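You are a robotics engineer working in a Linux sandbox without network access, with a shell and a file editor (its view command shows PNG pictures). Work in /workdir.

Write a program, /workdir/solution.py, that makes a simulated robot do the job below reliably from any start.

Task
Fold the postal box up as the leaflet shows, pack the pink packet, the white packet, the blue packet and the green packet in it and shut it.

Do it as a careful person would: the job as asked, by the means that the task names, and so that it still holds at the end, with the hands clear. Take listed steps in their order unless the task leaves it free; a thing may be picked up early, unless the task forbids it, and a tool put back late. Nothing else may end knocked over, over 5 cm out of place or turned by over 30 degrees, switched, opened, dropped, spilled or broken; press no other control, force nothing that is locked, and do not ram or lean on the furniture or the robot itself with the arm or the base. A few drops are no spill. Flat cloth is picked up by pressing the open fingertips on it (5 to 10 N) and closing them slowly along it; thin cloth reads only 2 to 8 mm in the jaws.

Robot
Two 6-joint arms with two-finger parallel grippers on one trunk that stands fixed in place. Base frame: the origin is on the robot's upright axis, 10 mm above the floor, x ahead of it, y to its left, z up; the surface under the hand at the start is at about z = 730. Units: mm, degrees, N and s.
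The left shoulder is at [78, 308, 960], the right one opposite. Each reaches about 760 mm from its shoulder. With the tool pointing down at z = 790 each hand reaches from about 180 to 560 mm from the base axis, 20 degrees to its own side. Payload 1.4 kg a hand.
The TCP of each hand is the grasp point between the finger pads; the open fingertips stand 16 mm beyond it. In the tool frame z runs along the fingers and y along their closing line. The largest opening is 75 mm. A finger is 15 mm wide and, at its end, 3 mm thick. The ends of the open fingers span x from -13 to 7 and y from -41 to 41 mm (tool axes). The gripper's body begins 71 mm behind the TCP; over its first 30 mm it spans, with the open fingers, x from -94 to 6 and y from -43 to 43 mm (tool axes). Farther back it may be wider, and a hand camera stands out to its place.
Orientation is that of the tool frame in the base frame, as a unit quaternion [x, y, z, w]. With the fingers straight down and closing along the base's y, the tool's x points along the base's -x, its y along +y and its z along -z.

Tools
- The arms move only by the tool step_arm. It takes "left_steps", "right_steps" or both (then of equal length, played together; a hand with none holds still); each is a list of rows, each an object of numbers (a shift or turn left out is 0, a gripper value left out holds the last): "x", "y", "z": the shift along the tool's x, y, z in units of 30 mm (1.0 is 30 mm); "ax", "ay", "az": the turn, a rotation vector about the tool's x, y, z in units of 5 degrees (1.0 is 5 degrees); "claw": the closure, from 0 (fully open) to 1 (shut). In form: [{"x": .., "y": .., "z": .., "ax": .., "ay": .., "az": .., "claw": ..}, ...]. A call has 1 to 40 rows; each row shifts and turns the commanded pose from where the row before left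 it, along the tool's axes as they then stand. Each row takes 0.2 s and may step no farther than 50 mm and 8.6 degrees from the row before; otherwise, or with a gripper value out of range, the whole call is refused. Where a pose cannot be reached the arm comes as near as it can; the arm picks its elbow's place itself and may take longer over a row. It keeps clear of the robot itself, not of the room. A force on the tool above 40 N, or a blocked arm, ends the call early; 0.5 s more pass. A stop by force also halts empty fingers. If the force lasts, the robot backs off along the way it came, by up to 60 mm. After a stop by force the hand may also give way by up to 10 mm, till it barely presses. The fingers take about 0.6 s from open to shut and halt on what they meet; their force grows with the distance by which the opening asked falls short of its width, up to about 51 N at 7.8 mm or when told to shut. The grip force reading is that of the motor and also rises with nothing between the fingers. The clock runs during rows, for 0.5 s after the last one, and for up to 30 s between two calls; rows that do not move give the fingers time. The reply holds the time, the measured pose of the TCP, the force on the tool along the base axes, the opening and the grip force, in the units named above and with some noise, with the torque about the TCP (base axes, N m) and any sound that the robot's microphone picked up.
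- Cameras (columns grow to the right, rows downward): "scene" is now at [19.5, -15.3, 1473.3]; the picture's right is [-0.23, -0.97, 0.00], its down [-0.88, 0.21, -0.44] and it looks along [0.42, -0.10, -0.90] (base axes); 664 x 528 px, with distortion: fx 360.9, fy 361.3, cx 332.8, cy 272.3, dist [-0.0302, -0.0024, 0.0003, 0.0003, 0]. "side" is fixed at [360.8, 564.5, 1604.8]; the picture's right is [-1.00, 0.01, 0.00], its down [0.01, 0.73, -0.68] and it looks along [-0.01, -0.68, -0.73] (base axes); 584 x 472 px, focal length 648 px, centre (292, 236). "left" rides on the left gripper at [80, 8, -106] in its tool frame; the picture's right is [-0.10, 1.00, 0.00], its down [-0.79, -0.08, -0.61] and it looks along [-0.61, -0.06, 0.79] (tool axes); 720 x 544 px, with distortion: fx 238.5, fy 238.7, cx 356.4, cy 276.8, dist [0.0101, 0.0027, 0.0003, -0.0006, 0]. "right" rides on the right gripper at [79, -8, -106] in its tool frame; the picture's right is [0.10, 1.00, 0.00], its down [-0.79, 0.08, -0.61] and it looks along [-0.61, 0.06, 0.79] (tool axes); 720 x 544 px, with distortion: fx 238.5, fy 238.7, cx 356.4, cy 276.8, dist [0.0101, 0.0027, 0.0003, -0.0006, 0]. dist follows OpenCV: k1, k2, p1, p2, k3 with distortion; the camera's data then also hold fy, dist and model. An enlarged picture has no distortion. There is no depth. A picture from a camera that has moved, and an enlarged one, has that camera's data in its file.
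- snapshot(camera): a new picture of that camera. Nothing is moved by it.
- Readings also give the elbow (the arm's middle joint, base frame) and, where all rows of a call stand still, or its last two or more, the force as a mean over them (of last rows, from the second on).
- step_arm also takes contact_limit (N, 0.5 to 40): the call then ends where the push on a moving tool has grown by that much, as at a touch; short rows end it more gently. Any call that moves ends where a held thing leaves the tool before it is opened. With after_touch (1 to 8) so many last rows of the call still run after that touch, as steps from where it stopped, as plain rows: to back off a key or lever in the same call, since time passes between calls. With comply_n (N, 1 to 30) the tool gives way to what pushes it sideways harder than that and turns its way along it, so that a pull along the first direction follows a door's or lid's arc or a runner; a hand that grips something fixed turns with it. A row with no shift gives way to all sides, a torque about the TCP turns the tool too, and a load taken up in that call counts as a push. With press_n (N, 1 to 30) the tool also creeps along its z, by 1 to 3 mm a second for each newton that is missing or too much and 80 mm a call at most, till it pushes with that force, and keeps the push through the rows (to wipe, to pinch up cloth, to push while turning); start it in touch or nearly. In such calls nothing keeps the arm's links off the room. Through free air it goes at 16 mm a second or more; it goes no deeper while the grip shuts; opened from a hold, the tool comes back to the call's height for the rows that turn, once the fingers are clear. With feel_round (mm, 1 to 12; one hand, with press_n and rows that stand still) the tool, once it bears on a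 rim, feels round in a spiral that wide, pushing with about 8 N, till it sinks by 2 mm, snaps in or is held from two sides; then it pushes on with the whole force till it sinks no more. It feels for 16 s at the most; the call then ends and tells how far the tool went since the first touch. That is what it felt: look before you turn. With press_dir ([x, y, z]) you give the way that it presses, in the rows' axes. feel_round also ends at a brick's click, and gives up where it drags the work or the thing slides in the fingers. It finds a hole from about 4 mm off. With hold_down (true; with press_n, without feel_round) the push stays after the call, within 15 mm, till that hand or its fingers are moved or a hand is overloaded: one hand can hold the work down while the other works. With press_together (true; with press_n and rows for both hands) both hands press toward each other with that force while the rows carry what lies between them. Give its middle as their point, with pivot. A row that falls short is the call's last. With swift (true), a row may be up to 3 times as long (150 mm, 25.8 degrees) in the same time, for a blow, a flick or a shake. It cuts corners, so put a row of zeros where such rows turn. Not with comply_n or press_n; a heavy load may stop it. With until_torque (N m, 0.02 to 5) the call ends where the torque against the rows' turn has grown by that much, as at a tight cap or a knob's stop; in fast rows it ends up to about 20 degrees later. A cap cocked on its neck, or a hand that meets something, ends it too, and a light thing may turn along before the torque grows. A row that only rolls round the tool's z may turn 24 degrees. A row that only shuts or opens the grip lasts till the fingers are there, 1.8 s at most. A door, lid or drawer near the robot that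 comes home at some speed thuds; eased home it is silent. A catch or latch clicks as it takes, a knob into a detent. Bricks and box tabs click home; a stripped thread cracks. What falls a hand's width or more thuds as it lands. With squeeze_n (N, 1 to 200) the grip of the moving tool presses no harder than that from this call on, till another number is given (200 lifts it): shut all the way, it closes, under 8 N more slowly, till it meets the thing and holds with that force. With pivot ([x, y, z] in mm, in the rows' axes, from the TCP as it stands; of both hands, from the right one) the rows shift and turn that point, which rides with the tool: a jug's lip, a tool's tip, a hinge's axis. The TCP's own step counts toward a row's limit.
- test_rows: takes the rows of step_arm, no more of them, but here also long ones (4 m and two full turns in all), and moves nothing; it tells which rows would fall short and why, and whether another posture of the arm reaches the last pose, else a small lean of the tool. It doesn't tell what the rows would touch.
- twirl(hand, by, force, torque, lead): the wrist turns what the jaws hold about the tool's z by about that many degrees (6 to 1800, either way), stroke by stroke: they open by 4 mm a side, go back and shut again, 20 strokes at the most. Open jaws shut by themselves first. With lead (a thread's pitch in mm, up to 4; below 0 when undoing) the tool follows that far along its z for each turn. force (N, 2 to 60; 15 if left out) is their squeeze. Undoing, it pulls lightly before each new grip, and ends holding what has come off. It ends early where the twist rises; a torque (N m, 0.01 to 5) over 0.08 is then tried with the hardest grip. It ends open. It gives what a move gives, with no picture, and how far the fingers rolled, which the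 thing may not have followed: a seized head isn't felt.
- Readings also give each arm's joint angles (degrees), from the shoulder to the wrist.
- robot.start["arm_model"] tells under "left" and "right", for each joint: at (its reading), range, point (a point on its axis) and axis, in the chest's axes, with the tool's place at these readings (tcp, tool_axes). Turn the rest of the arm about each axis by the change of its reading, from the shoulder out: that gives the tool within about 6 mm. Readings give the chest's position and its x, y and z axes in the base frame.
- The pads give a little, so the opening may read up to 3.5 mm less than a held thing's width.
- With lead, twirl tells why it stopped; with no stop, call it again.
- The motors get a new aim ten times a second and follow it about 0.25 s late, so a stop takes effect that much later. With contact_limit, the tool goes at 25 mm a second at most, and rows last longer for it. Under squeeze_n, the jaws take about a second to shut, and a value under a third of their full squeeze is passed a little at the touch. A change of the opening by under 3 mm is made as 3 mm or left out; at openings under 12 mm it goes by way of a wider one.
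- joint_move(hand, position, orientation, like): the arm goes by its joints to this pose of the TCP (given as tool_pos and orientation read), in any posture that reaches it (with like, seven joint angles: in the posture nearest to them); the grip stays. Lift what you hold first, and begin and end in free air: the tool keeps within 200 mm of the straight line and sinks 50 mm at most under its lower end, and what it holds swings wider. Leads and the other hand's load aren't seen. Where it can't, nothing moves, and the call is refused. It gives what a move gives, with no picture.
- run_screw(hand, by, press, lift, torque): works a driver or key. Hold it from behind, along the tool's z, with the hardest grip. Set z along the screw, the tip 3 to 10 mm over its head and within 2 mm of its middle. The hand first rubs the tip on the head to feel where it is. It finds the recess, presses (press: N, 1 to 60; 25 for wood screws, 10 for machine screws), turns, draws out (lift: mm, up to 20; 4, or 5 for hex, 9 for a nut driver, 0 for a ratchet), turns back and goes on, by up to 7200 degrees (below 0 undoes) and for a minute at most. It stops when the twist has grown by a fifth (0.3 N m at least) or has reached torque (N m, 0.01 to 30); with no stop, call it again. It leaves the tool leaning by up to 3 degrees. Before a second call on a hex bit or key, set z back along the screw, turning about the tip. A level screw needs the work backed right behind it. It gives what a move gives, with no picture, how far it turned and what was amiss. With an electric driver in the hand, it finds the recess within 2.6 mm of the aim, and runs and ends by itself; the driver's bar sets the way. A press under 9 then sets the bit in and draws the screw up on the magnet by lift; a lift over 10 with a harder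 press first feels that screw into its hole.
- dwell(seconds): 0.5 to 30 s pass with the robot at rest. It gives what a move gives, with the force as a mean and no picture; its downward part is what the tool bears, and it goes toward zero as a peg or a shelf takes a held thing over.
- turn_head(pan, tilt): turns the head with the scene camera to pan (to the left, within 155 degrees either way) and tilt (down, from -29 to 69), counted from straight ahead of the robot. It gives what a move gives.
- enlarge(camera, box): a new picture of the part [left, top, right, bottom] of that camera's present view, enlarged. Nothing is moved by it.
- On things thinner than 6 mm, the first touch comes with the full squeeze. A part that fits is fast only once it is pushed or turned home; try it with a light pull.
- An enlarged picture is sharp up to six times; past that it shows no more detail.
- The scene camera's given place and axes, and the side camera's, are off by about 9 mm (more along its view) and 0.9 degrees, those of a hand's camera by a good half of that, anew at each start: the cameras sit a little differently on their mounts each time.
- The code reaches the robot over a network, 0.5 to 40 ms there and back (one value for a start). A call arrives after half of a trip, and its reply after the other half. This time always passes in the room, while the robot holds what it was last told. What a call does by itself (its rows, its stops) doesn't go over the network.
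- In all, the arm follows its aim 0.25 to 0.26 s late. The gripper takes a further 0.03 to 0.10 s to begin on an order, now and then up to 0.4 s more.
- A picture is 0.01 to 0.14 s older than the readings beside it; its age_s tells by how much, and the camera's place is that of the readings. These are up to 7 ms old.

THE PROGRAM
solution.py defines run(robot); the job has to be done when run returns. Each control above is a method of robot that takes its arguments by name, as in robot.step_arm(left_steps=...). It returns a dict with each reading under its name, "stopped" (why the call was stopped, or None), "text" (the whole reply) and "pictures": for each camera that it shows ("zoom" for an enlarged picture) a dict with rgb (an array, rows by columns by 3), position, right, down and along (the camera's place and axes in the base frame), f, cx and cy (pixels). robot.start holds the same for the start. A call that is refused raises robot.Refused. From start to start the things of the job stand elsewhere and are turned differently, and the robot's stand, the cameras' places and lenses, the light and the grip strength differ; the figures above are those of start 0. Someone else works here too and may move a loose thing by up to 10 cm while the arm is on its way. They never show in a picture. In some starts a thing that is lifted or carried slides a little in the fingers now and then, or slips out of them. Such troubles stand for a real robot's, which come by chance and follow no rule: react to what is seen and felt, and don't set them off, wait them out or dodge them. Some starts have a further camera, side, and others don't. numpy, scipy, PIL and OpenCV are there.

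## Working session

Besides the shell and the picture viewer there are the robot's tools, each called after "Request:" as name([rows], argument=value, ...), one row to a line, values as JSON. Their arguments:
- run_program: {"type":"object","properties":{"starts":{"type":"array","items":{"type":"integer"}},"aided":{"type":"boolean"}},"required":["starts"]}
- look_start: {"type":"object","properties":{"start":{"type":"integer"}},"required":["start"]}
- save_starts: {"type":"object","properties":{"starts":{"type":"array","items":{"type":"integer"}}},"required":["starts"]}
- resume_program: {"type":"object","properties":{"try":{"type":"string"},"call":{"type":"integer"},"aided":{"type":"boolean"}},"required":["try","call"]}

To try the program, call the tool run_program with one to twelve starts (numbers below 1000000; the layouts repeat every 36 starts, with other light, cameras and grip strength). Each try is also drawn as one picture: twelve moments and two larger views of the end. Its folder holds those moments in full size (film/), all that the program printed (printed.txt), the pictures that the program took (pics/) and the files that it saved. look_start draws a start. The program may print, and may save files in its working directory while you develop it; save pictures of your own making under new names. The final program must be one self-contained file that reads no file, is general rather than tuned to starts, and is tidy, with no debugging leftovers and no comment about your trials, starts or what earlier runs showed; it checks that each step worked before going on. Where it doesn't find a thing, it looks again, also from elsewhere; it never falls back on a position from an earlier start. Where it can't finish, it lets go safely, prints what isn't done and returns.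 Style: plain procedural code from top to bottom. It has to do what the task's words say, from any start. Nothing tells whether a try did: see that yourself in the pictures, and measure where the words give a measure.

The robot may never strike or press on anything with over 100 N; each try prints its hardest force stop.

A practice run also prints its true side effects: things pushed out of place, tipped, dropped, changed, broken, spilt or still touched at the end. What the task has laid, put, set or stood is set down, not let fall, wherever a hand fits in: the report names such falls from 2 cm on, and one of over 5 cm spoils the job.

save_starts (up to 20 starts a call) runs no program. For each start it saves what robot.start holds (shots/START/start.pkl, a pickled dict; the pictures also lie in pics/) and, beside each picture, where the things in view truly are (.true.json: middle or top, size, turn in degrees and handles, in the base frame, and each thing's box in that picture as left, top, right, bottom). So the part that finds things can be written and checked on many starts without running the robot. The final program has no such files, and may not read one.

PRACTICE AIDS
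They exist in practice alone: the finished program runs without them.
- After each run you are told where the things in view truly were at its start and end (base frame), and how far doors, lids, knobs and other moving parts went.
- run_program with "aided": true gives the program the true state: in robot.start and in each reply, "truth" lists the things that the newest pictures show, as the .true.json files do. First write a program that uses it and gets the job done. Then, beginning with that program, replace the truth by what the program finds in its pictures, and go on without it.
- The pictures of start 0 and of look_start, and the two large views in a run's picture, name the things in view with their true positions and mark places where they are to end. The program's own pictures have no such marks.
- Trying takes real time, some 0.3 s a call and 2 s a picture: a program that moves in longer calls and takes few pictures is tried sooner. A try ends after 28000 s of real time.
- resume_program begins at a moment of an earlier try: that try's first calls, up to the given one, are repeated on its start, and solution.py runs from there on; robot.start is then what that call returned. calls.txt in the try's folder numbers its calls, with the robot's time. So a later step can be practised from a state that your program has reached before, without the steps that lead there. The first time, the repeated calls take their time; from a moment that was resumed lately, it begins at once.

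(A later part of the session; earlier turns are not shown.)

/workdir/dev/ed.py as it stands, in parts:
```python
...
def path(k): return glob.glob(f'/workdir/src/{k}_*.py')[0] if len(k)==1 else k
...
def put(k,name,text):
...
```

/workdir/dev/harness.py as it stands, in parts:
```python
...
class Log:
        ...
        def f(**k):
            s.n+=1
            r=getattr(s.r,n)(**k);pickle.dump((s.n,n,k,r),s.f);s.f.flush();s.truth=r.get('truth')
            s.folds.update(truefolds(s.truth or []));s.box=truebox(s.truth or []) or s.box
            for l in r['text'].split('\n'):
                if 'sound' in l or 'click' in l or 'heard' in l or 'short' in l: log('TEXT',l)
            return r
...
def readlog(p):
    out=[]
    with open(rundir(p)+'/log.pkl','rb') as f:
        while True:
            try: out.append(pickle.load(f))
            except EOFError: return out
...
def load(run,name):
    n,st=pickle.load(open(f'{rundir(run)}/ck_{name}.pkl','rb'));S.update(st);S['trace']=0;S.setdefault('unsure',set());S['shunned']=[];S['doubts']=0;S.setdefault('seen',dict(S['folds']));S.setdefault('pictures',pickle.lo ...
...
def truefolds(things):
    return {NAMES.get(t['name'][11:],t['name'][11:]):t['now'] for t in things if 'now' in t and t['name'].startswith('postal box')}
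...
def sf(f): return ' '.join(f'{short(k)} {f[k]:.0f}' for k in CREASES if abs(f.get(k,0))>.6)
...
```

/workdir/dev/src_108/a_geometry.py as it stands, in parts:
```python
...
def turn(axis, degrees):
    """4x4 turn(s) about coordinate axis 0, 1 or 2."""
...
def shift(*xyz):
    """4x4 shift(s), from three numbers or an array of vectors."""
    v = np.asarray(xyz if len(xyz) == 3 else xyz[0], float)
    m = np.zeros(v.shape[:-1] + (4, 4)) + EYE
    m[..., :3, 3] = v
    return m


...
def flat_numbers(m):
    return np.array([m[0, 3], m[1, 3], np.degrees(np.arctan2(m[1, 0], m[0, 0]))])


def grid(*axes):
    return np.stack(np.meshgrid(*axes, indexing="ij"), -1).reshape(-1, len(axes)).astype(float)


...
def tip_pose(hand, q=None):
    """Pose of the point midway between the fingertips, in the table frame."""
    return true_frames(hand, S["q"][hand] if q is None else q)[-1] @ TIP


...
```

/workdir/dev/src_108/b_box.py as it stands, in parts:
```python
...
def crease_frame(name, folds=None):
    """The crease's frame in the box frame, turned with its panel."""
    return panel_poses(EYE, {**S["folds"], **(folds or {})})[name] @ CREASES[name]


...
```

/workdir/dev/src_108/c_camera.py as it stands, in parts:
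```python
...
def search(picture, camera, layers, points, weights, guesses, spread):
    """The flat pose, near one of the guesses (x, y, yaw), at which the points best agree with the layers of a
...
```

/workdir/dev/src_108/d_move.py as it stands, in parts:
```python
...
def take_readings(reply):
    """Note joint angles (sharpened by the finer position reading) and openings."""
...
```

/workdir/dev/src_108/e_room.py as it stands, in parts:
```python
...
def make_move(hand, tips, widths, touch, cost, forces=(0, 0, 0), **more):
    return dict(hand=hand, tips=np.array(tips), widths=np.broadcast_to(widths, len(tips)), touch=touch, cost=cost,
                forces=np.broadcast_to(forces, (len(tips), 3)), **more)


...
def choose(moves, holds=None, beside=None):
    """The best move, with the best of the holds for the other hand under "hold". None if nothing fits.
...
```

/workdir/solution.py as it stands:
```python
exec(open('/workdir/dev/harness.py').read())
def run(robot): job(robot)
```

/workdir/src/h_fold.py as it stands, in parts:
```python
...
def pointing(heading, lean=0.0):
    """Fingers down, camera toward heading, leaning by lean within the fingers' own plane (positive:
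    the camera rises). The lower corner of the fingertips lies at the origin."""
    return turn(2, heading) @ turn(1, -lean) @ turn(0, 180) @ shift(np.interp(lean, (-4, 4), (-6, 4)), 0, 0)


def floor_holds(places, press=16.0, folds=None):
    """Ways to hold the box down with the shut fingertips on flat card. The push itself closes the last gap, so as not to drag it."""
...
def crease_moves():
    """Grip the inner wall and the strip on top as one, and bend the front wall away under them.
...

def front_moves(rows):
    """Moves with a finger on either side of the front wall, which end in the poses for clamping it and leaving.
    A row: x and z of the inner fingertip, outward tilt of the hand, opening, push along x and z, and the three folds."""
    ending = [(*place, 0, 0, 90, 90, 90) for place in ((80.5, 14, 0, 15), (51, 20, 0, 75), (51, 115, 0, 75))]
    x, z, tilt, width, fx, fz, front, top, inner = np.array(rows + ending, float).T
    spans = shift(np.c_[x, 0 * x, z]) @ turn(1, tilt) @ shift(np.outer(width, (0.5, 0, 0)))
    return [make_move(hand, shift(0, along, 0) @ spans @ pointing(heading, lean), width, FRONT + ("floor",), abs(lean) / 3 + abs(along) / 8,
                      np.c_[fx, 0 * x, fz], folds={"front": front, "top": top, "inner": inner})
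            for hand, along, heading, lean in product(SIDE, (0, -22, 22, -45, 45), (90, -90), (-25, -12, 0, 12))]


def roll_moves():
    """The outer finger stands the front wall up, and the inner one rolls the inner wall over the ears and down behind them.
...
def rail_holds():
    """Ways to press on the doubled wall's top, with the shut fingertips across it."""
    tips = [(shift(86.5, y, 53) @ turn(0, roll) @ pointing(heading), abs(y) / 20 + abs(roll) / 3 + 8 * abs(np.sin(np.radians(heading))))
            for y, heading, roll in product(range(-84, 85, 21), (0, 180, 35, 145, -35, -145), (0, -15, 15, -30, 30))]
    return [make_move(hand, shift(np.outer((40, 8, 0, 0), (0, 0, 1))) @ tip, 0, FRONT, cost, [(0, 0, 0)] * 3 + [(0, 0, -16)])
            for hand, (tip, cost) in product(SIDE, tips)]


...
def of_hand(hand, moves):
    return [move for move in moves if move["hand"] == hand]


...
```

```bash
cd /workdir && cat src/j_arrange.py && cat src/b_box.py && diff dev/src_108/h_fold.py src/h_fold.py; cat dev/ed.py; cat dev/s
```

```text
# ---------------------------------------------------------------- making room

# Both arms reach round a box that stands about here, midway between them and across the way they face.
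HANDY = np.array([430.0, 10.0, 78.0])


def outline_at(boxes):
    """Points along the edges of the box's panels, for each of those box poses."""
    return carry(np.reshape(boxes, (-1, 4, 4)), (pose_stack(EYE, S["folds"])[EDGE_PANEL] @ EDGES)[::5, :3, 3])


def standing_room(boxes):
    """Millimetres that the box has to spare at each pose: from other things, the robot and the table's edge."""
    points = outline_at(boxes)
    from_trunk = np.where(points[..., 2] > 25, points[..., 0] - 175, np.abs(points[..., :2]).max(-1) - 95)
    gaps = np.minimum(read_map("clear", points) - 18, from_trunk)
    return np.minimum(gaps.min(1), read_map("table", carry(boxes, [(0, 0, 0), (-70, 0, 0)])).min(1) - 65)


def way_to(goal):
    """Box poses from here to goal: along the straight line, or bowed to one side where that lacks room."""
    line = np.array([S["box"]] + between(S["box"], goal, 25, 5))
    bulge = np.outer(np.sin(np.linspace(0, np.pi, len(line))), (0, 1, 0))
    return max((line @ shift(bow * bulge) for bow in (0, 25, -25, 50)), key=lambda way: min(standing_room(way[1:]).min(), 0))


def swept_to(goal):
    """Balls for the room that the box takes on its way to goal."""
    way = way_to(goal)
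    inner = carry(way, grid((-200, -130, -60, 0, 60), (-60, 0, 60), [0]))
    return np.insert(np.concatenate([outline_at(way), inner], 1), 3, np.c_[[14] * (len(way) - 1) + [24]], 2).reshape(-1, 4)


def packets_in_way(balls):
    blocks = work_blocks()
    return [name for name in S["packets"] if not is_packed(name) and block_gaps(balls, *blocks[name]).min() < 0]


def free_spots(name, balls):
    """Spots on the table for a packet that are clear of the balls, and what each costs either hand."""
    spots = MAP[(S["table"] > 50) & (S["clear"] > 49) & (MAP[..., 0] > 230)]
    spots = spots[from_packets(spots, name) > 62]
    handy = np.interp(cdist(spots, swept_to(flat_pose(*HANDY))[::3, :3]).min(1), (50, 170, 400), (20, -5, 10))
    handy += norm(spots - S["packets"][name][:3, 3], axis=1) / 50
    costs = []
    for hand in SIDE:
        ways = (foot(hand)[:3, 3] - spots) * (1, 1, 0)
        arm = np.insert(spots + [share * ways + (0, 0, z) for share, z in ((0, 60), (0, 150), (0.2, 280), (0.5, 330))], 3, 0, -1)
        cramped = np.interp(block_gaps(arm, *S["obstacles"][0]).min(0), (40, 130), (60, 0))
        costs.append(handy + cramped + np.interp(norm(ways, axis=1), (200, 300, 560, 660, 680), (40, 0, 0, 25, 99)))
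    costs = np.array(costs)
    spots, costs = spots[costs.min(0) < 70], costs[:, costs.min(0) < 70]
    free = ball_gaps(np.insert(spots, 3, 45, 1), balls[balls[:, 2] - balls[:, 3] < 45]) > 0
    return spots[free], costs[:, free]


def aside_move(name, balls):
    """The best way to put a packet down clear of the balls."""
    spots, all_costs = free_spots(name, balls)
    for _ in range(3):
        moves = []
        for (hand, costs), _ in product(zip(SIDE, all_costs), range(4)):
            if (costs < 70).any():
                i = costs.argmin()
                x, y = spots[i, :2] - foot(hand)[:2, 3]
                place = inv(S["box"]) @ flat_pose(*spots[i, :2], np.degrees(np.arctan2(y, x)))
                moves += [{**move, "cost": move["cost"] + costs[i]} for move in of_hand(hand, carry_moves(name, [place]))]
                costs[norm(spots - spots[i], axis=1) < 60] = np.inf
        if move := choose(moves):
            return move
    return None


def shift_box(pose):
    """Note that the box, with what is packed in it, now stands at pose."""
    S["packets"] = {name: pose @ inv(S["box"]) @ own if is_packed(name) else own for name, own in S["packets"].items()}
    S["box"] = pose


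def rate_place(plan, goal, needed, takers):
    """How well plan() would do with the box at goal, and the room that has to be cleared of packets for it.
    As a last resort the box shoves a packet aside that no hand can move."""
    here, packets, swept = S["box"], S["packets"], swept_to(goal)
    best, shoved = (-99, swept), set(packets_in_way(swept))
    for gone in (set(packets), shoved) if needed not in shoved else ():
        S["packets"] = {name: pose for name, pose in packets.items() if name not in gone or name == needed or is_packed(name)}
        shift_box(goal)
        move = plan()
        S["box"], S["packets"] = here, packets
        if not move:
            break
        balls = np.vstack([swept, move["balls"].reshape(-1, 4) + (0, 0, 0, 12)])
        blocking = gone & set(packets_in_way(balls)) - {needed}
        stuck = {name for name in blocking if (free_spots(name, balls)[1][takers[name]] < 60).any(0).sum() < 30 * len(blocking) - 22}
        if stuck <= shoved:
            best = max(best, (min(move["score"], 50) - 8 * len(blocking) - 20 * len(stuck), balls), key=lambda option: option[0])
        if blocking == shoved:
            break
    return best


def standing_walls():
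    return [name for name in ("left side", "right side", "front") if S["folds"][name] > 52]


def out_of_sight(boxes):
    """A cost for box poses at which the scene camera cannot see all four ears."""
    corners = carry(boxes, grid((-140, 140), (-110, 110), [0]))
    return np.interp(HIDDEN_UP_TO - corners[..., 0].min(-1), (-10, 50), (0, 30))


def best_place(plan, needed):
    """The rating of the box pose at which plan() does best, that pose, and the room to clear for it.
    Poses are tried far apart at first, and then round the best so far."""
    places = HANDY + grid(np.arange(-120, 161, 20), np.arange(-220, 161, 20), np.arange(-48, 25, 6))
    places = np.vstack([flat_numbers(S["box"]), places[(standing_room(flat_pose(*places.T)) > 0) & bool(standing_walls())]])
    boxes, scaled = flat_pose(*places.T), places * (1, 0.6, 3)
    corners = read_map("table", carry(boxes, grid((-90, 90), (-105, 105), [0]))).min(1)
    costs = 0.15 * np.maximum(10 - corners, 0) + 0.04 * norm(scaled - HANDY * (1, 0.6, 3), axis=1) + out_of_sight(boxes)
    crowding = sum(cdist(carry(boxes, [(40, 0, 0)])[:, 0], [pose[:3, 3]])[:, 0] < 190 for pose in S["packets"].values())
    takers = {name: can_take(name) for name in S["packets"] if not is_packed(name)}
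    ratings, rooms, untried = {}, {}, np.full(len(places), 200.0)
    while len(ratings) < 70 and untried.max() > 0 and max(ratings.values(), default=0) < 42 - len(ratings) / 4:
        best = max(ratings, key=ratings.get, default=0)
        near_best = len(ratings) % 20 > 11 and ratings[best] > -50
        pull = 3 * costs + 12 * crowding + near_best * norm(scaled - scaled[best], axis=1) * 0.9
        i = np.where(untried > 0, untried - pull, -np.inf).argmax() if ratings else 0
        room = standing_room(way_to(boxes[i]))
        untried[i] = 0
        if (squeeze := max(min(room[0], 0) - room.min(), 0)) < 11:
            untried = np.minimum(untried, norm(scaled - scaled[i], axis=1))
            rating, rooms[i] = rate_place(plan, boxes[i], needed, takers)
            ratings[i] = rating - costs[i] - 2 * squeeze - 4 * (i > 0)
    best = max(ratings, key=ratings.get)
    log("place", places[best], ratings[best], len(ratings), "overhang", -corners[best])
    return ratings[best] + costs[0], boxes[best], rooms[best]


def clear_room(balls, needed):
    for _ in range(10):
        look_at_packets()
        names = [name for name in packets_in_way(balls) if name != needed]
        if move := first_found(aside_move(name, balls) for name in names):
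            log("aside", move["name"], flat_numbers(S["packets"][move["name"]]), move["hand"], flat_numbers(S["box"] @ move["goal"]), round(move["score"]))
            carry_packet(move)
        elif move := first_found(choose(draw_moves(name)) for name in names if not any(can_take(name))):
            draw_packet(move)
        else:
            break


def move_box(goal):
    """Tow the box to goal by one of its standing walls, if need be in stages."""
    for _ in range(4):
        way = inv(S["box"]) @ way_to(goal)
        if norm(flat_numbers(way[-1]) * (1, 1, 3)) < 12:
            break
        move = first_found(choose(tow_moves(standing_walls(), way[1:int(share * len(way)) + 2])) for share in (1, 0.6, 0.3))
        log("tow", flat_numbers(S["box"]), move and (move["hand"], flat_numbers(S["box"] @ move["boxes"][-1]), round(move["score"])), packets_in_way(swept_to(goal)))
        if move:
            tow(move)
            look(move["name"])


def arrange(plan, fair=25, needed=None):
    """The move that plan() chooses. Where it finds none that rates fair, the box is first given a better place,
    and packets other than the one needed are set aside."""
    move = plan()
    for _ in range(3):
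        if move and move["score"] - out_of_sight(S["box"]) * (len(standing_walls()) > 1) > fair:
            break
        rating, goal, room = best_place(plan, needed)
        if rating < (move["score"] - 6 if move else -50):
            break
        clear_room(room, needed)
        move_box(goal)
        move, fair = plan(), min(fair, rating - 10)
    if not move:
        raise GiveUp("the arms find no room for the next step")
    return move
# ---------------------------------------------------------------- the box

# Box frame: origin under the middle of the floor, x to the front wall, y to the right side, z up.
CARD = 3.0
PACKETS = {"pink": (70, 44, 26), "white": (72, 42, 19), "blue": (66, 46, 21), "green": (68, 42, 28)}
SPRUNG = {"front": 50, "top": 55, "inner": 50}
LOCKED = {"front": 90, "top": 78, "inner": 102, "left side": 89, "right side": 89, "left front ear": 90, "right front ear": 90}


def mirrored(half):
    return half + [(x, -y) for x, y in half[::-1]]


def list_panels():
    """name: (parent, point on the crease, way from the crease outward, outline in the flat blank)."""
    panels = {
        "floor": (None, None, None, mirrored([(91.6, 106.5), (-91.6, 106.5)])),
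        "front": ("floor", (91.6, 0), (1, 0), mirrored([(139.6, 108), (91.6, 108)])),
        "top": ("front", (139.6, 0), (1, 0), mirrored([(146.4, 103.6), (139.6, 104)])),
        "inner": ("top", (146.4, 0), (1, 0), mirrored([(192.6, 41.5), (195.5, 43), (195.5, 75), (192.6, 76.5),
                                                       (192.6, 100.8), (146.4, 103.6)])),
        "back": ("floor", (-91.6, 0), (-1, 0), mirrored([(-91.6, 106.5), (-139.6, 106.5)])),
        "lid": ("back", (-139.6, 0), (-1, 0), mirrored([(-139.6, 102.5), (-312.5, 102.5)])),
        "flap": ("lid", (-312.5, 0), (-1, 0), mirrored([(-312.5, 97.4), (-352.3, 85.4)])),
    }
    for s, name in ((1, "right "), (-1, "left ")):
        for part, parent, crease, way, outline in (
                ("side", "floor", (0, 106.5), (0, 1),
                 [(88.2, 106.5), (88.2, 154.5), (-88.2, 154.5), (-88.2, 106.5)]),
                ("front ear", name + "side", (88.2, 131), (1, 0),
                 [(88.2, 110), (148.2, 110), (148.2, 142.5), (128.4, 152.5), (88.2, 152.5)]),
                ("back ear", name + "side", (-88.2, 131), (-1, 0),
                 [(-88.2, 152.5), (-123.4, 152.5), (-143.5, 142.5), (-143.5, 110), (-88.2, 110)]),
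                ("wing", "lid", (-226, 102.1), (0, 1),
                 [(-145, 102.5), (-146.8, 109.3), (-155.7, 121.3), (-170.7, 132.2), (-189.5, 142),
                  (-290.3, 142), (-305.8, 102.5)])):
            panels[name + part] = (parent, (crease[0], s * crease[1]), (way[0], s * way[1]),
                                   [(x, s * y) for x, y in outline][::s])
    return panels


PANELS = list_panels()
# A crease's frame in the flat blank: x along it, y out across its panel, z toward the box's inside.
CREASES = {name: shift(*at, CARD / 2) @ turn(2, np.degrees(np.arctan2(way[1], way[0])) - 90)
           for name, (parent, at, way, _) in PANELS.items() if parent}


def crease_turn(name, degrees):
    return CREASES[name] @ turn(0, degrees) @ inv(CREASES[name])


def panel_poses(box, folds):
    """For each panel, the transform from the flat blank to where the panel now is."""
    poses = {"floor": box}
    for name, (parent, _, _, _) in PANELS.items():
        if parent:
            poses[name] = poses[parent] @ crease_turn(name, folds.get(name, 0.0))
    return poses


def crease_frame(name, folds=None):
    """The crease's frame in the box frame, turned with its panel."""
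    return panel_poses(EYE, {**S["folds"], **(folds or {})})[name] @ CREASES[name]


def pose_stack(box, folds):
    return np.array(list(panel_poses(box, folds).values()))


def list_edges():
    """Frames along the panels' outlines in the flat blank (x along the edge, y outward), and the panel of each."""
    frames, owners = [], []
    for number, (_, _, _, outline) in enumerate(PANELS.values()):
        corners = np.array(outline, float)
        for a, b in zip(corners, np.roll(corners, -1, 0)):
            length, way = norm(b - a), unit(b - a)
            for t in np.linspace(3, length - 3, int(length / 4)) if length > 9 else []:
                frames.append(shift(*a + way * t, CARD / 2) @ turn(2, np.degrees(np.arctan2(-way[1], -way[0]))))
                owners.append(number)
    return np.array(frames), np.array(owners)


def draw_blank():
    """The number of the panel at each millimetre of the flat blank, from (-400, -200) on."""
    numbers = np.full((400, 640), 255, np.uint8)
    for number, (_, _, _, outline) in enumerate(PANELS.values()):
        cv2.fillPoly(numbers, [np.int32(np.round(np.add(outline, (400, 200))))], number)
    return numbers


EDGES, EDGE_PANEL = list_edges()
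BLANK = draw_blank()
OUTLINES = [np.array([np.insert(outline, 2, z, 1) for z in np.linspace(0.3, CARD - 0.3, 4)]) for _, _, _, outline in PANELS.values()]
# Those of the edges that are cut, not creased.
CUT = BLANK[tuple(np.int32((EDGES @ (0, 1.6, 0, 1))[:, 1::-1] + (200.5, 400.5)).T)] == 255


def panel_hits(poses, points):
    """Where the ray from the origin through each point meets each panel: 1 is at the point, inf is a miss."""
    eye, goals = carry(inv(poses), [(0, 0, 0)]), carry(inv(poses), points)
    share = (CARD / 2 - eye[..., 2]) / (goals[..., 2] - eye[..., 2] + 1e-9)
    x, y = (np.clip(eye[..., i] + share * (goals[..., i] - eye[..., i]) + middle + 0.5, 0, size).astype(int)
            for i, middle, size in ((0, 400, 639), (1, 200, 399)))
    return np.where((BLANK[y, x] == np.arange(len(poses))[:, None]) & (share > 0), share, np.inf)
10c10
<     """Ways to hold the box down with the shut fingertips on flat card."""
---
>     """Ways to hold the box down with the shut fingertips on flat card. The push itself closes the last gap, so as not to drag it."""
13,14c13,14
<         tip = shift(x, y, CARD) @ turn(2, heading) @ turn(0, roll) @ pointing(0, lean)
<         holds.append(make_move(hand, [shift(0, 0, 65) @ tip, shift(0, 0, 8) @ tip, tip, tip], 0,
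---
>         tip = shift(x, y, CARD + 6) @ turn(2, heading) @ turn(0, roll) @ pointing(0, lean)
>         holds.append(make_move(hand, [shift(0, 0, 59) @ tip, shift(0, 0, 8) @ tip, tip, tip], 0,
16c16
<                                [(0, 0, 0)] * 3 + [(0, 0, -press)], folds=folds))
---
>                                [(0, 0, 0)] * 3 + [(0, 0, -press - 2)], folds=folds))
323c323
<     """Moves with a finger on either side of the front wall, which end in the poses for seating its tabs and leaving.
---
>     """Moves with a finger on either side of the front wall, which end in the poses for clamping it and leaving.
325c325
<     ending = [(*place, 0, 0, 90, 90, 90) for place in ((80, 8, 0, 15), (86, 15, -17, 15), (51, 20, 0, 75), (51, 115, 0, 75))]
---
>     ending = [(*place, 0, 0, 90, 90, 90) for place in ((80.5, 14, 0, 15), (51, 20, 0, 75), (51, 115, 0, 75))]
354a355,362
> def rail_holds():
>     """Ways to press on the doubled wall's top, with the shut fingertips across it."""
>     tips = [(shift(86.5, y, 53) @ turn(0, roll) @ pointing(heading), abs(y) / 20 + abs(roll) / 3 + 8 * abs(np.sin(np.radians(heading))))
>             for y, heading, roll in product(range(-84, 85, 21), (0, 180, 35, 145, -35, -145), (0, -15, 15, -30, 30))]
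>     return [make_move(hand, shift(np.outer((40, 8, 0, 0), (0, 0, 1))) @ tip, 0, FRONT, cost, [(0, 0, 0)] * 3 + [(0, 0, -16)])
>             for hand, (tip, cost) in product(SIDE, tips)]
> 
> 
356,358c364,365
<     """With the jaws round the doubled wall, an inward tilt of the hand levers the tabs over their slots.
<     The hand then bears down and eases the tilt off, until it slides and takes the inner wall along."""
<     hand, (upright, tilted) = move["hand"], S["box"] @ move["tips"][-4:-2]
---
>     """The jaws keep the doubled wall together while the other hand comes over and presses on its top."""
>     hand, other = move["hand"], OTHER[move["hand"]]
361,369c368,384
<     slide(hand, upright, 4, jaws=15)
<     rep("start",hand)
<     slide(hand, tilted, 3)
<     rep("tilted",hand)
<     follow(hand, [S["want"][hand]] * 8, np.outer(np.linspace(0.12, 1, 8), (0, 0, -20)))
<     rep("pressed",hand)
<     slide(hand, between(tilted, upright, 99, 1)[11], 1, (0, 0, -20))
<     log("seat", S["width"][hand], here(hand)[2], S["robot"].folds.get("top"))
<     slide(hand, tip_pose(hand))
---
>     slide(hand, S["box"] @ move["tips"][-3], 4, jaws=15)
>     set_jaws(hand, 0, squeeze_n=S.get("sq", 14))
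>     rep("clamp",hand)
>     S["folds"].update(LOCKED)
>     if press := choose(of_hand(other, rail_holds()), beside=robot_balls(hand, move["path"][-3:], 75)):
>         log("rail", press["score"], press["tips"][2][1, 3])
>         slide(hand, tip_pose(hand))
>         leave_hold(move["hold"])
>         move["hold"] = press
>         take_hold(press)
>         rep("rail",hand)
>         for force in (20, 24, 28, 32):
>             if S["clicks"] >= 2 or not follow(other, [S["want"][other]], (0, 0, -force)):
>                 break
>             rep(force,hand)
>         log("seat", force, S["width"][hand], here(other), S["robot"].folds.get("top"))
>     else: log("NORAIL")
374,376c389,391
<     hand, hold, last = move["hand"], move["hold"], len(move["tips"]) - 5
<     log("roll", hand, move["score"])
<     take_hold(hold)
---
>     hand, last = move["hand"], len(move["tips"]) - 4
>     log("roll", hand, move["score"], move["tips"][-1][1, 3])
>     take_hold(move["hold"])
383,385c398,400
<     for _ in range(4):
<         if down and S["clicks"] < 2:
<             seat_tabs(move)
---
>     if down and S["clicks"] < 2:
>         S["move"] = move; checkpoint(S["robot"].n); del S["move"]
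>         seat_tabs(move)
387c402
<     go_through(hold, 3, 3)
---
>     go_through(move["hold"], 3, 3)
390,398c405
<     leave_hold(hold)
< 
< 
< def rail_holds(press):
<     """Ways to press on the doubled wall's top, with the shut fingertips across it."""
<     tips = [(shift(88.5, y, 51) @ turn(0, roll) @ pointing(heading), abs(y) / 4 + abs(roll) / 2)
<             for y, heading, roll in product((0, -30, 30), (0, 180, 35, 145, -35, -145), (0, -15, 15))]
<     return [make_move(hand, shift(np.outer((50, 8, 0, 0), (0, 0, 1))) @ tip, 0, FRONT, cost, [(0, 0, 0)] * 3 + [(0, 0, -press)])
<             for hand, (tip, cost) in product(SIDE, tips)]
---
>     leave_hold(move["hold"])
# tiny edit helper: from ed import *; rep('h', old, new)
import glob
def path(k): return glob.glob(f'/workdir/src/{k}_*.py')[0] if len(k)==1 else k
def rep(k,a,b):
    p=path(k);s=open(p).read();assert s.count(a)==1,(s.count(a),a);open(p,'w').write(s.replace(a,b))
def put(k,name,text):
    "replace top-level def name (or append)"
    import re
    p=path(k);s=open(p).read();m=re.search(r'^def '+name+r'\(.*?(?=^\S|\Z)',s,re.S|re.M) if name else None
    text=text.strip('\n')
    if m: s=s[:m.start()]+(text+'\n\n\n' if text else '')+s[m.end():]
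    else: assert not name,name;s=s.rstrip('\n')+'\n\n\n'+text
    open(p,'w').write(s.rstrip('\n')+'\n')
#!/usr/bin/env python3
# compact view of a run's o.txt: dev/s run start [from_call]
import sys,glob,re
for d in sorted(glob.glob(f'/workdir/runs/{int(sys.argv[1]):03d}_start{sys.argv[2] if len(sys.argv)>2 else "*"}')):
    out=[];a=int(sys.argv[3]) if len(sys.argv)>3 else 0;b=int(sys.argv[4]) if len(sys.argv)>4 else 1e9
    for l in open(d+'/o.txt'):
        m=re.match(r'\[(\d+)\] (\S+) ?(.*)',l)
        if not m or not a<=int(m[1])<=b: continue
        n,k,r=m.groups();r=re.sub(r'(\d)\.\d*',r'\1',r.replace('array','')) if k not in('look','pinch','down') else r;r=re.sub(r'[ ,]+',' ',re.sub(r"[()']",'',r)).replace('[ ','[').replace(' ]',']')
        if k in('land','CHECKPOINT','pinch') or 'left the tool' in r or (k=='TEXT' and 'reach' in r): continue
        if k=='look':
            e=re.search(r'err (\[.*?\]|False) (\S+) (\S+) ?(.*)',r);v=[abs(float(x)) for x in e[1].strip('[]').split()] if e[1]!='False' else [0]
            f=re.sub(r'(-?\d+)/(-?\d+)',lambda m:m[1] if abs(int(m[1])-int(m[2]))<4 else m[0],e[4])
            f=re.sub(r' ?(top|inner|[LR]FE) -?\d+/-?\d+','',f) if not f.startswith(('front','LFE','RFE')) and len(f.split())>2 else f
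            out.append(f+(f' ERR{e[1]}@{n}' if max(v)>2.5 else '')+(f' low{e[2]},{e[3]}' if float(e[2])<.5 or float(e[3])<.25 else '')+';')
        elif k in('lift','nip','push','lead','roll','shut'): out.append(k+r[0].upper()+r.split()[1])
        elif k=='DONE': out.append(f'<{r.split()[0]}@{n} {r.split()[-1]}s>\n' if r.split()[0] in('0','4','5','6','7','11','12') else '')
        elif k=='tow': out.append('tow'+(' NONE' if 'None' in r else '')+(' '+r[r.rindex('['):] if not r.endswith('[]') else ''))
        elif k=='place': out.append('place'+' '.join(r.split()[:4]))
        else: out.append(f'{k}@{n} '*(k in('STOPPED','GIVEUP'))+(k+' ')*(k not in('STOPPED','GIVEUP','TEXT'))+r[:90])
    print(d[14:],' '.join(out))
```

```bash
cd /workdir && for s in 110 112 114 116 117 121 122; do dev/s 108 $s | sed -n 3p | cut -c1-1300; echo; done
```

```text
 RS 81; place[390 -210 42] 36 tow LS 83; liftR44 STOPPED@510 stopped in row 4 right hand: the arm was blocked hand on something outside; the commanded  inner 10; liftR43  inner 20; pushL30 front 45 top 11/1 inner 19/24; place[430 -110 48] 24 tow  LS 84; leadL31 front 34 inner 27/22;  RS 81; place[430 -30 72] 32 aside blue [465 102 53] right [290 -580 -50] 27 faint right blue 55 there blue [9 5 3]  grip blue right 27 45 way 63 100 put blue 45 [1 0 -0] tow  RS 81; rollL45 seat 14 4 77 heard: click click seat 13 4 79 front 90 inner 102; <5@684 1319s>

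 LS 82; RS 82; place[390 -170 54] 40 tow RS 81; liftR55  inner 12; pushL33 front 47 top 4/8 inner 20/12;  RS 81; leadL28 front 35 top 48/53 inner 24/11; front 29/34 top 48/53 inner 24/11 RFE 70/75 LS 83; rollL31 heard: click click seat 14 2 79 front 89 inner 102; <5@622 1157s>

 LS 83; RS 81; place[390 -150 54] 40 tow RS 81; liftL51 inner 14; pushL40 front 49 inner 17; leadL28 front 41/45 inner 21/15; rollL35 seat 15 4 74 seat 15 3 76 seat 14 4 77 seat 13 3 79 front 90 inner 102; heard: click click rail [88 2 51] 80 front 90 inner 102/98; <5@622 1234s>

 LS 82; RS 80; place[410 -50 66] 15 tow [pink] RS 81; liftL47 inner 14; pushL40 front 47 inner 19; leadL22 front 37 top 44/48 inner 17; rollL44 seat 13 1 66 seat 13 1 68 seat 14 2 69 seat 14 1 68 front 50 top 59/44 inner 51/66 RFE 93/81 LFE 92/81; rollL29 seat 15 2 68 seat 13 2 68 seat 14 2 68 seat 15 2 69 front 49 top 60/45 inner 53/68 RFE 106/82 LFE 97/82; place[370 -90 72] 39 tow  RS 82; rollL47 seat 14 1 68 seat 13 1 69 seat 13 1 69 seat 14 1 66 front 50 top 58/44 inner 50/66 RFE 118/81 LFE 98/81; rollL49 STOPPED@829 stopped in row 7 left hand: the force on the tool passed its limit at 42 N the readings ar seat 15 5 68 seat 15 1 68 seat 14 1 69 seat 13 1 69 front 51 top 59/45 inner 51/67 RFE 120/82 LFE 113/82; rollL43 seat 15 1 69 STOPPED@898 stopped in row 6 right hand: the force on the tool passed its limit at 52 N the readings a seat 14 1 71 seat 13 1 71 seat 13 1 71 front 90 top 78/72 inner 102/107; heard: click click rail [86 3 49] 81 front 90 inner 102/98; <5@938 1875s>

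 LS 82; RS 81; liftL44 inner 13; pushL38 front 46 inner 20; leadL24 front 48 top 37/5 inner 18; front 33/49 top 28/5 RS 81; rollL41 front 56 top 37/17 inner 18/27 RFE 72/80 LFE 74/85; rollL39 seat 15 2 57 seat 14 2 59 seat 14 2 56 seat 13 2 59 front 52/56 top 59/33 inner 51/72 RFE 75/82 LFE 74/85; rollL32 seat 14 4 54 seat 14 4 59 seat 14 3 57 seat 14 3 59 front 53 top 58/34 inner 50/72 RFE 76/82 LFE 74/85; rollL35 seat 38 4 7 seat 16 5 48 seat 14 5 58 seat 14 5 59 front 52/56 top 59/33 inner 52/75 RFE 78/82 LFE 74/84; rollL39 seat 14 4 56 seat 14 4 59 seat 13 5 59 seat 14 4 59 front 52/56 top 59/33 inner 51/75 RFE 93/82 LFE 74/84; rollL39 seat 15 4 53 seat 14 4 60 seat 14 4 60 seat 13 4 60 front 52/56 top 59/34 inner 51/75 RFE 94/82 LFE 74/84; rollL41 seat 14 3 58 seat 14 3 60 seat 14 3 60 seat 15 3 55 front 52/56 top 59/34 inner 52/75 RFE 97/82 LFE 74/84; rollL44 seat 35 4 3 seat 31 3 8 seat 15 3 49 seat 13 3 58 front 52/56 top 59/31 inner 52/79 RFE 97/82 LFE 74/84; GIVEUP@984 the front walls tabs do not lock

 LS 84; RS 81; place[390 -150 42] 34 tow RS 79; liftL43 inner 12; liftL48 ; pushL34 front 46 top 10/1 inner 19/29; leadL26 front 33 inner 29/22; front 27/31 inner 29/22 RS 80; rollL30 seat 14 2 76 STOPPED@646 out of reach approached as far as the arm can: row 1 row 1: the arm cant take that pose fr heard: click click seat 14 2 79 front 90 inner 102; <5@664 1346s>

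 RS 81; liftL45 inner 13; pushL33 front 48 inner 19; leadL23 front 37 inner 23/15; rollL19 seat 14 4 73 seat 13 4 78 heard: click click seat 13 4 79 front 90 inner 102; <5@656 1225s>
```

```bash
cd /workdir && ls runs/108_start112 | grep -v ck_ ; ls runs/108_start112/film; cat runs/108_start112/printed.txt | tail -20
```

```text
calls.txt
film
film.png
log.pkl
looks.pkl
o.txt
pics
printed.txt
solution.py
00_0s.png
01_87s.png
02_215s.png
03_486s.png
04_727s.png
05_1129s.png
06_1691s.png
07_1990s.png
08_2082s.png
09_2212s.png
10_2285s.png
11_2461s.png
```

```bash
cd /workdir && cat dev/q_.py; cat dev/t_pk.py | head -20; cat dev/dry.py
```

```text
from t_pk import *
import re
for d in sorted(glob.glob('/workdir/runs/108*')+glob.glob('/workdir/runs/103*')):
    r=tuple(d.split('/')[-1].split('_start'));o=open(d+'/o.txt').read();m=re.search(r'\[(\d+)\] roll',o)
    if not m or not os.path.exists(f'{d}/ck_{m[1]}.pkl'): continue
    load(r,m[1]);mv=choose(roll_moves(),floor_holds(grid((-55, -25), (-40, 0, 40)), 18))
    if not mv: print(r,'none');continue
    h=mv['hand'];S['folds'].update(LOCKED)
    p=choose(of_hand(OTHER[h], rail_holds()), beside=robot_balls(h, mv["path"][-3:], 75))
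    print(r,m[1],flat_numbers(S['box']).round(),h,round(mv['score']),mv['tips'][-3][1,[0,2,3]],p and (round(p['score']),round(p['spare']),p['tips'][2][1,[0,2,3]]))
exec(open('/workdir/dev/harness.py').read())
def tp(things):
    out={}
    for t in things or []:
        if t['name']=='packet': out[min(PACKETS,key=lambda n:norm(np.sort(PACKETS[n])-np.sort(t['size'])))]=(S['T']@flat_pose(*t['centre'][:2],t['yaw']),t['centre'][2])
    return out
if __name__=='__main__':
  for d in sorted(glob.glob(f'/workdir/runs/{sys.argv[1]}')):
    r=tuple(d.split('/')[-1].split('_start'));load(r,'cal');P={}
    th={int(l.split()[0][1:-1]):l.split()[2] for l in open(d+'/o.txt') if ' there ' in l}
    scene=None
    for n,c,k,rep_ in readlog(r):
        P.update(tp(rep_.get('truth')))
        if 'left_tool_pos' in rep_: take_readings(rep_)
        if c=='snapshot' and k['camera']=='scene': scene=rep_['pictures']['scene']
        if n in th:
            name=th[n];h=k['camera'];pic=rep_['pictures'][h]
            a,sa=search_packet(pic,camera_pose(h),colour_maps(pic),name);b,sb=search_packet(scene,S['scene'],colour_maps(scene),name)
            away=flat_pose(0.,0.,np.degrees(np.arctan2(*(P[name][0]-foot(h))[1::-1,3])))
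            e=lambda m:np.r_[away[:2,:2].T@(m-P[name][0])[:2,3],(flat_numbers(inv(P[name][0])@m)[2]+90)%180-90].round()
# dry run against a kinematic stand-in: dry.py [nchars] runs solution.py; dry.py L 3 4 5 runs the job on layouts
import os,sys,time
src=open('/workdir/solution.py').read()
exec(src);exec(open('/workdir/dev/fakesurvey.py').read())
class Fake:
    Refused=RuntimeError
    start={'truth':[]}
    def __init__(s): s.p=None;s.sq=200
    def rep(s):
        if s.p is None: s.p={h:foot(h)@arm_frames(h,S['q'][h])[-1] for h in SIDE};s.w=dict(S['width'])
        r={'stopped':None,'text':'','truth':[],'pictures':{}}
        for h in SIDE:
            q=arm_joints(h,inv(foot(h))@s.p[h]);assert np.isfinite(q).all(),'unreachable'
            r.update({h+'_tool_pos':s.p[h][:3,3],h+'_orientation':Rotation.from_matrix(s.p[h][:3,:3]).as_quat(),h+'_joint angles':np.insert(q,2,0),h+'_width':s.w[h],h+'_finger_force':0,h+'_ft_force':np.zeros(3)})
        return r
    def step_arm(s,**k):
        s.rep()
        for h in SIDE:
            rows=k.get(h+'_steps') or []
            assert len(rows)<=40
            for r in rows:
                if 'squeeze_n' in k: s.sq=k['squeeze_n']
                if 'claw' in r: s.w[h]=max(75*(1-r['claw']),42 if s.sq==16 else 2.3)
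            if rows: s.p[h]=foot(h)@arm_frames(h,S['want'][h])[-1]
        return s.rep()
    def __getattr__(s,n): return lambda **k:s.rep()
def look(*a,others=()):
    park(*SIDE)
    if LOCKED in others: S['folds'].update(LOCKED)
def look_at_packets(): park(*SIDE)
def calibrate(h): return True
def lies_there(m): park(OTHER[m['hand']]);begin_move(m);return True
def seat_tabs(*a): S['clicks']=2
_bt=bear_through
def bear_through(*a,**k): return _bt(*a,**k) or bool(k.get('sinking'))
_dp=draw_packet
def draw_packet(m): _dp(m);S['packets'][m['name']]=shift((S['box']@(m['tips'][-2]-m['tips'][2]))[:3,3])@S['packets'][m['name']]
def survey(robot): fake_survey(LAYOUT)
LAYOUT=int(os.environ.get('FROM',26))
if sys.argv[1:2]==['L']:
    for LAYOUT in map(int,sys.argv[2:]):
        os.makedirs(f'/tmp/dry/{LAYOUT}',exist_ok=True);os.chdir(f'/tmp/dry/{LAYOUT}');t=time.time();S.clear()
        job(Fake());o=open('o.txt').read().split('\n')
        sc=[(float(l.split()[3]),l.split()[1]) for l in o if l.split()[1:2] and l.split()[1] in('lift','nip','push','lead','roll','shut')]
        print(LAYOUT,round(time.time()-t),'s',*[f"{k} {sum(' '+k+' ' in l for l in o)}" for k in('place','tow','aside','draw')],'low',*[f'{k}{v:.0f}' for v,k in sorted(sc)[:3]],'|',o[-3][:60] if 'GIVEUP' in o[-3] else 'ok',[l.split()[2] for l in o if 'DONE' in l][-1:],flush=True)
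else:
    os.makedirs('/tmp/dry',exist_ok=True);os.chdir('/tmp/dry');t=time.time()
    try: run(Fake())
    finally: print(open('o.txt').read()[-int(sys.argv[1]) if len(sys.argv)>1 else -1500:],'dry time',round(time.time()-t,1))
```

View /workdir/runs/108_start112/film.png

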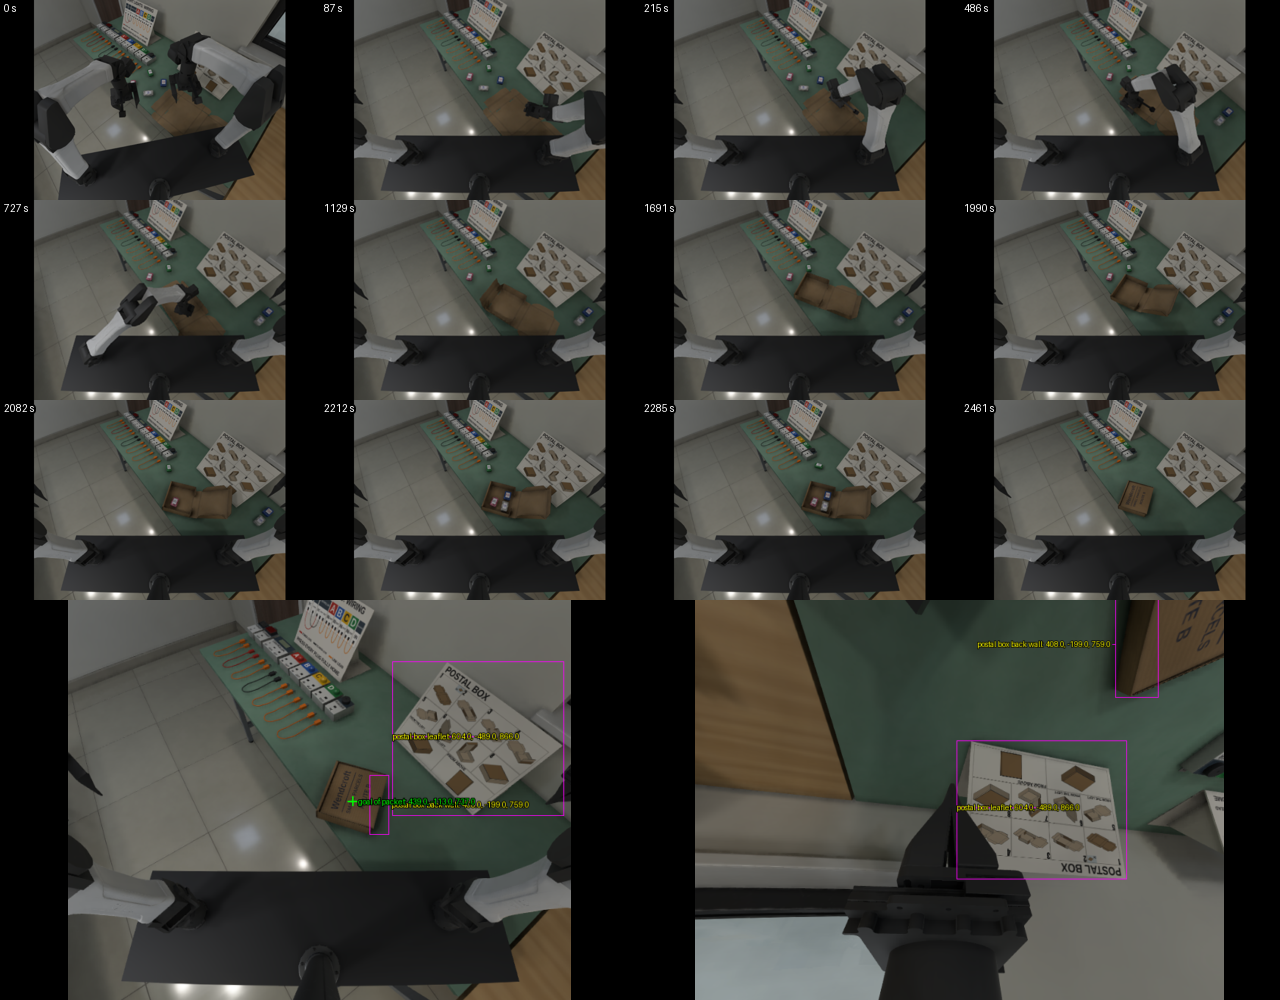

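```bash
cd /workdir/dev && cat > e_.py <<'EOF'
from ed import *
put('h','front_moves','''
def front_moves(rows, places=(0, -22, 22, -45, 45), leans=(-25, -12, 0, 12)):
    """Moves with a finger on either side of the front wall, which end in the poses for clamping it and leaving.
    A row: x and z of the inner fingertip, outward tilt of the hand, opening, push along x and z, and the three folds."""
    ending = [(*place, 0, 0, 90, 90, 90) for place in ((80.5, 14, 0, 15), (51, 20, 0, 75), (51, 115, 0, 75))]
    x, z, tilt, width, fx, fz, front, top, inner = np.array(rows + ending, float).T
    spans = shift(np.c_[x, 0 * x, z]) @ turn(1, tilt) @ shift(np.outer(width, (0.5, 0, 0)))
    return [make_move(hand, shift(0, along, 0) @ spans @ pointing(heading, lean), width, FRONT + ("floor",), abs(lean) / 3 + abs(along) / 8,
                      np.c_[fx, 0 * x, fz], folds={"front": front, "top": top, "inner": inner}, heading=heading)
            for hand, along, heading, lean in product(SIDE, places, (90, -90), leans)]
''')
EOF
python3 e_.py
cat > q_.py <<'EOF'
from t_pk import *
import re
for d in sorted(glob.glob('/workdir/runs/108*')+glob.glob('/workdir/runs/103*')):
    r=tuple(d.split('/')[-1].split('_start'));o=open(d+'/o.txt').read();m=re.search(r'\[(\d+)\] roll',o)
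    if not m or not os.path.exists(f'{d}/ck_{m[1]}.pkl'): continue
    load(r,m[1]);mv=choose(roll_moves(),floor_holds(grid((-55, -25), (-40, 0, 40)), 18))
    if not mv: print(r,'none');continue
    h=mv['hand'];S['folds'].update(LOCKED);t=time.time()
    cl=[x for x in of_hand(h,front_moves([],range(-88,89,22),(-38,-25,-12,0,12,25,38))) if x['heading']==mv['heading']]
    p=choose(cl,rail_holds())
    print(r,m[1],flat_numbers(S['box']).round(),h,round(mv['score']),mv['tips'][-3][1,[0,2,3]],p and (round(p['score']),round(p['spare']),p['tips'][0][1,[0,2,3]],p['hold']['tips'][2][1,[0,2,3]]),round(time.time()-t,1))
EOF
python3 q_.py
```

```text
('103', '57') 733 [430. -69. 101.] left 52 [ 1. -0. -1.] (-9, 30, array([  1.,  -0., -45.]), array([ 0. , -0.5, 84. ])) 0.1
('103', '60') 657 [390. -65.  54.] left 44 [ 0.9 -0.4 -5.4] (-3, 22, array([ 0.8, -0.6, 61.3]), array([  0.6,   0.3, -63.6])) 0.1
('103', '72') 653 [ 340. -145.   53.] left 50 [ 1.  -0.2 -5.9] (19, 23, array([ 0.8, -0.6, 61.3]), array([  0.,   0., -63.])) 0.2
('103', '76') 610 [ 391. -179.   61.] left 42 [ 0.9 -0.4 39.6] (18, 23, array([ 0.8, -0.6, 61.3]), array([  0.6,   0.3, -63.6])) 0.2
('108', '110') 630 [427. -34.  71.] left 50 [ 1.  -0.2 -5.9] None 0.1
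('108', '112') 576 [ 389. -166.   56.] left 43 [ 0.9 -0.4 39.6] (23, 23, array([ 0.8, -0.6, 61.3]), array([  0.6,   0. , -84.6])) 0.2
('108', '114') 547 [ 394. -147.   54.] left 43 [ 0.9 -0.4 39.6] (12, 23, array([ 0.8, -0.6, 61.3]), array([  0.6,  -0. , -84.6])) 0.1
('108', '116') 598 [411. -47.  67.] left 50 [ 1.  -0.2 -5.9] None 0.1
('108', '117') 487 [407.  13.  76.] left 50 [ 1. -0. 21.] None 0.1
('108', '121') 614 [ 395. -151.   43.] left 43 [ 0.9 -0.4 39.6] (3, 23, array([ 0.8, -0.6, 61.3]), array([  0. ,  -0.3, -84. ])) 0.1
('108', '122') 589 [409. -47.  72.] left 49 [ 1.  -0.2 -5.9] (-14, 23, array([ 0.8, -0.6, 61.3]), array([  0.6,  -0. , -63.6])) 0.1
```

```bash
cd /workdir/dev && cat > q_.py <<'EOF'
from t_pk import *
import re
for d in sorted(glob.glob('/workdir/runs/108*')):
    r=tuple(d.split('/')[-1].split('_start'));o=open(d+'/o.txt').read();m=re.search(r'\[(\d+)\] lead',o)
    if not m or not os.path.exists(f'{d}/ck_{m[1]}.pkl'): continue
    load(r,m[1]);mv=choose(crease_moves(),floor_holds(grid((-55, -25), (-40, 0, 40)), 18));h=mv['hand'];a=int(m[1])
    print(r,a,flat_numbers(S['box']).round(),sf({k:S['folds'][k] for k in ('front','top','inner')}),h,round(mv['score']),mv['tips'][1][:3,3])
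    out=[]
    for n,c,k,rp in readlog(r):
        if a<n<a+24 and h+'_steps' in k:
            take_readings(rp);f=truefolds(rp.get('truth') or []);T=inv(S['box'])@tip_pose(h)
            if 'front' in f and 'top' in f and 'inner' in f:
                dep=(inv(crease_frame('top',f))@T)[1,3]
                out.append(f"{f['front']:.0f},{f['top']:.0f},{f['inner']:.0f} t{90+np.degrees(np.arctan2(T[0,2],-T[2,2])):.0f} d{dep:.0f} w{S['width'][h]:.0f}")
    print('  ',' | '.join(out))
EOF
python3 q_.py
```

```text
('108', '110') 570 [ 429. -109.   48.] front 44 top 13 inner 19 left 33 [126.7  14.6  37.3]
   47,1,24 t76 d56 w44 | 47,1,24 t76 d4 w44 | 47,1,24 t76 d3 w44 | 47,1,24 t76 d2 w44 | 56,9,11 t74 d2 w3 | 41,33,14 t85 d2 w4 | 17,70,11 t96 d3 w3 | 14,81,11 t105 d4 w3 | 18,86,12 t114 d5 w3 | 13,97,16 t124 d5 w3 | 7,100,19 t124 d4 w3 | 49,63,14 t125 d7 w3 | 35,52,18 t125 d17 w44 | 35,52,22 t124 d58 w44
('108', '112') 542 [ 393. -168.   55.] front 45 top 4 inner 20 left 31 [126.1  14.6  38.1]
   47,8,12 t70 d64 w44 | 47,8,12 t70 d4 w44 | 47,8,12 t69 d5 w44 | 47,8,12 t70 d2 w44 | 48,19,4 t69 d1 w3 | 40,36,6 t80 d1 w4 | 21,70,4 t93 d2 w4 | 12,83,9 t103 d5 w3 | 16,89,9 t113 d5 w3 | 15,98,12 t124 d6 w3 | 13,100,13 t124 d4 w3 | 54,64,8 t125 d7 w2 | 41,54,9 t125 d16 w44 | 38,53,11 t124 d61 w44 | 38,53,11 t102 d278 w44
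('108', '114') 521 [ 394. -147.   54.] front 49 top 2 inner 17 left 30 [124.1  14.6  40. ]
   49,1,17 t68 d57 w44 | 49,1,17 t67 d4 w44 | 49,1,17 t67 d4 w44 | 49,1,17 t67 d4 w44 | 51,9,9 t67 d4 w3 | 37,30,13 t79 d5 w3 | 24,54,14 t91 d4 w3 | 23,63,17 t101 d4 w3 | 25,72,18 t112 d5 w3 | 23,83,22 t124 d4 w3 | 16,87,24 t124 d3 w3 | 53,61,12 t125 d8 w3 | 45,45,13 t125 d14 w44 | 45,45,15 t124 d56 w44
('108', '116') 572 [409. -49.  67.] front 47 top 2 inner 19 left 18 [124.6 -25.9  37.9]
   48,2,17 t68 d63 w44 | 48,2,17 t68 d3 w44 | 48,2,17 t68 d2 w44 | 48,2,17 t68 d-1 w44 | 59,5,4 t66 d-2 w3 | 63,12,5 t77 d-2 w3 | 43,44,7 t90 d-3 w5 | 7,81,18 t103 d2 w3 | 16,82,18 t113 d2 w3 | 19,87,20 t124 d2 w3 | 16,89,22 t125 d1 w3 | 54,61,11 t124 d3 w2 | 40,52,13 t124 d12 w44 | 34,48,15 t124 d60 w44
('108', '117') 457 [402.  10.  77.] front 46 top 4 inner 20 left 33 [125.6  14.6  38.6]
   48,1,20 t70 d58 w44 | 48,1,20 t70 d-1 w44 | 48,1,20 t70 d2 w44 | 48,1,20 t70 d-1 w44 | 64,3,4 t68 d-3 w3 | 69,7,4 t78 d-3 w3 | 70,13,8 t88 d-5 w4 | 96,17,9 t119 d-4 w5 | 76,6,18 t123 d5 w44 | 51,5,18 t124 d20 w44 | 51,5,18 t85 d-39 w52
('108', '121') 578 [ 393. -149.   42.] front 46 top 10 inner 19 left 32 [125.5  14.6  38.6]
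   46,1,29 t76 d56 w44 | 46,1,29 t76 d4 w44 | 46,1,29 t76 d2 w44 | 46,1,29 t75 d0 w44 | 63,7,6 t73 d0 w3 | 66,13,7 t82 d-1 w3 | 23,69,9 t95 d0 w6 | 14,76,18 t106 d5 w3 | 12,86,20 t114 d5 w3 | 11,96,21 t124 d4 w3 | 9,97,21 t124 d4 w3 | 50,63,14 t125 d8 w3 | 36,51,19 t125 d17 w44 | 36,51,22 t124 d60 w44 | 36,51,22 t100 d282 w44
('108', '122') 563 [409. -47.  72.] front 48 top 2 inner 19 left 32 [124.8  14.6  39.4]
   49,1,17 t69 d58 w44 | 49,1,17 t69 d1 w44 | 49,1,17 t69 d3 w44 | 49,1,17 t69 d2 w44 | 55,9,5 t67 d2 w3 | 46,27,8 t79 d2 w3 | 14,70,11 t93 d5 w3 | 19,74,11 t102 d5 w3 | 20,83,12 t113 d5 w3 | 14,94,18 t124 d5 w3 | 10,96,21 t124 d5 w3 | 46,68,11 t125 d8 w3 | 39,51,13 t125 d11 w44 | 39,51,15 t124 d61 w44
```

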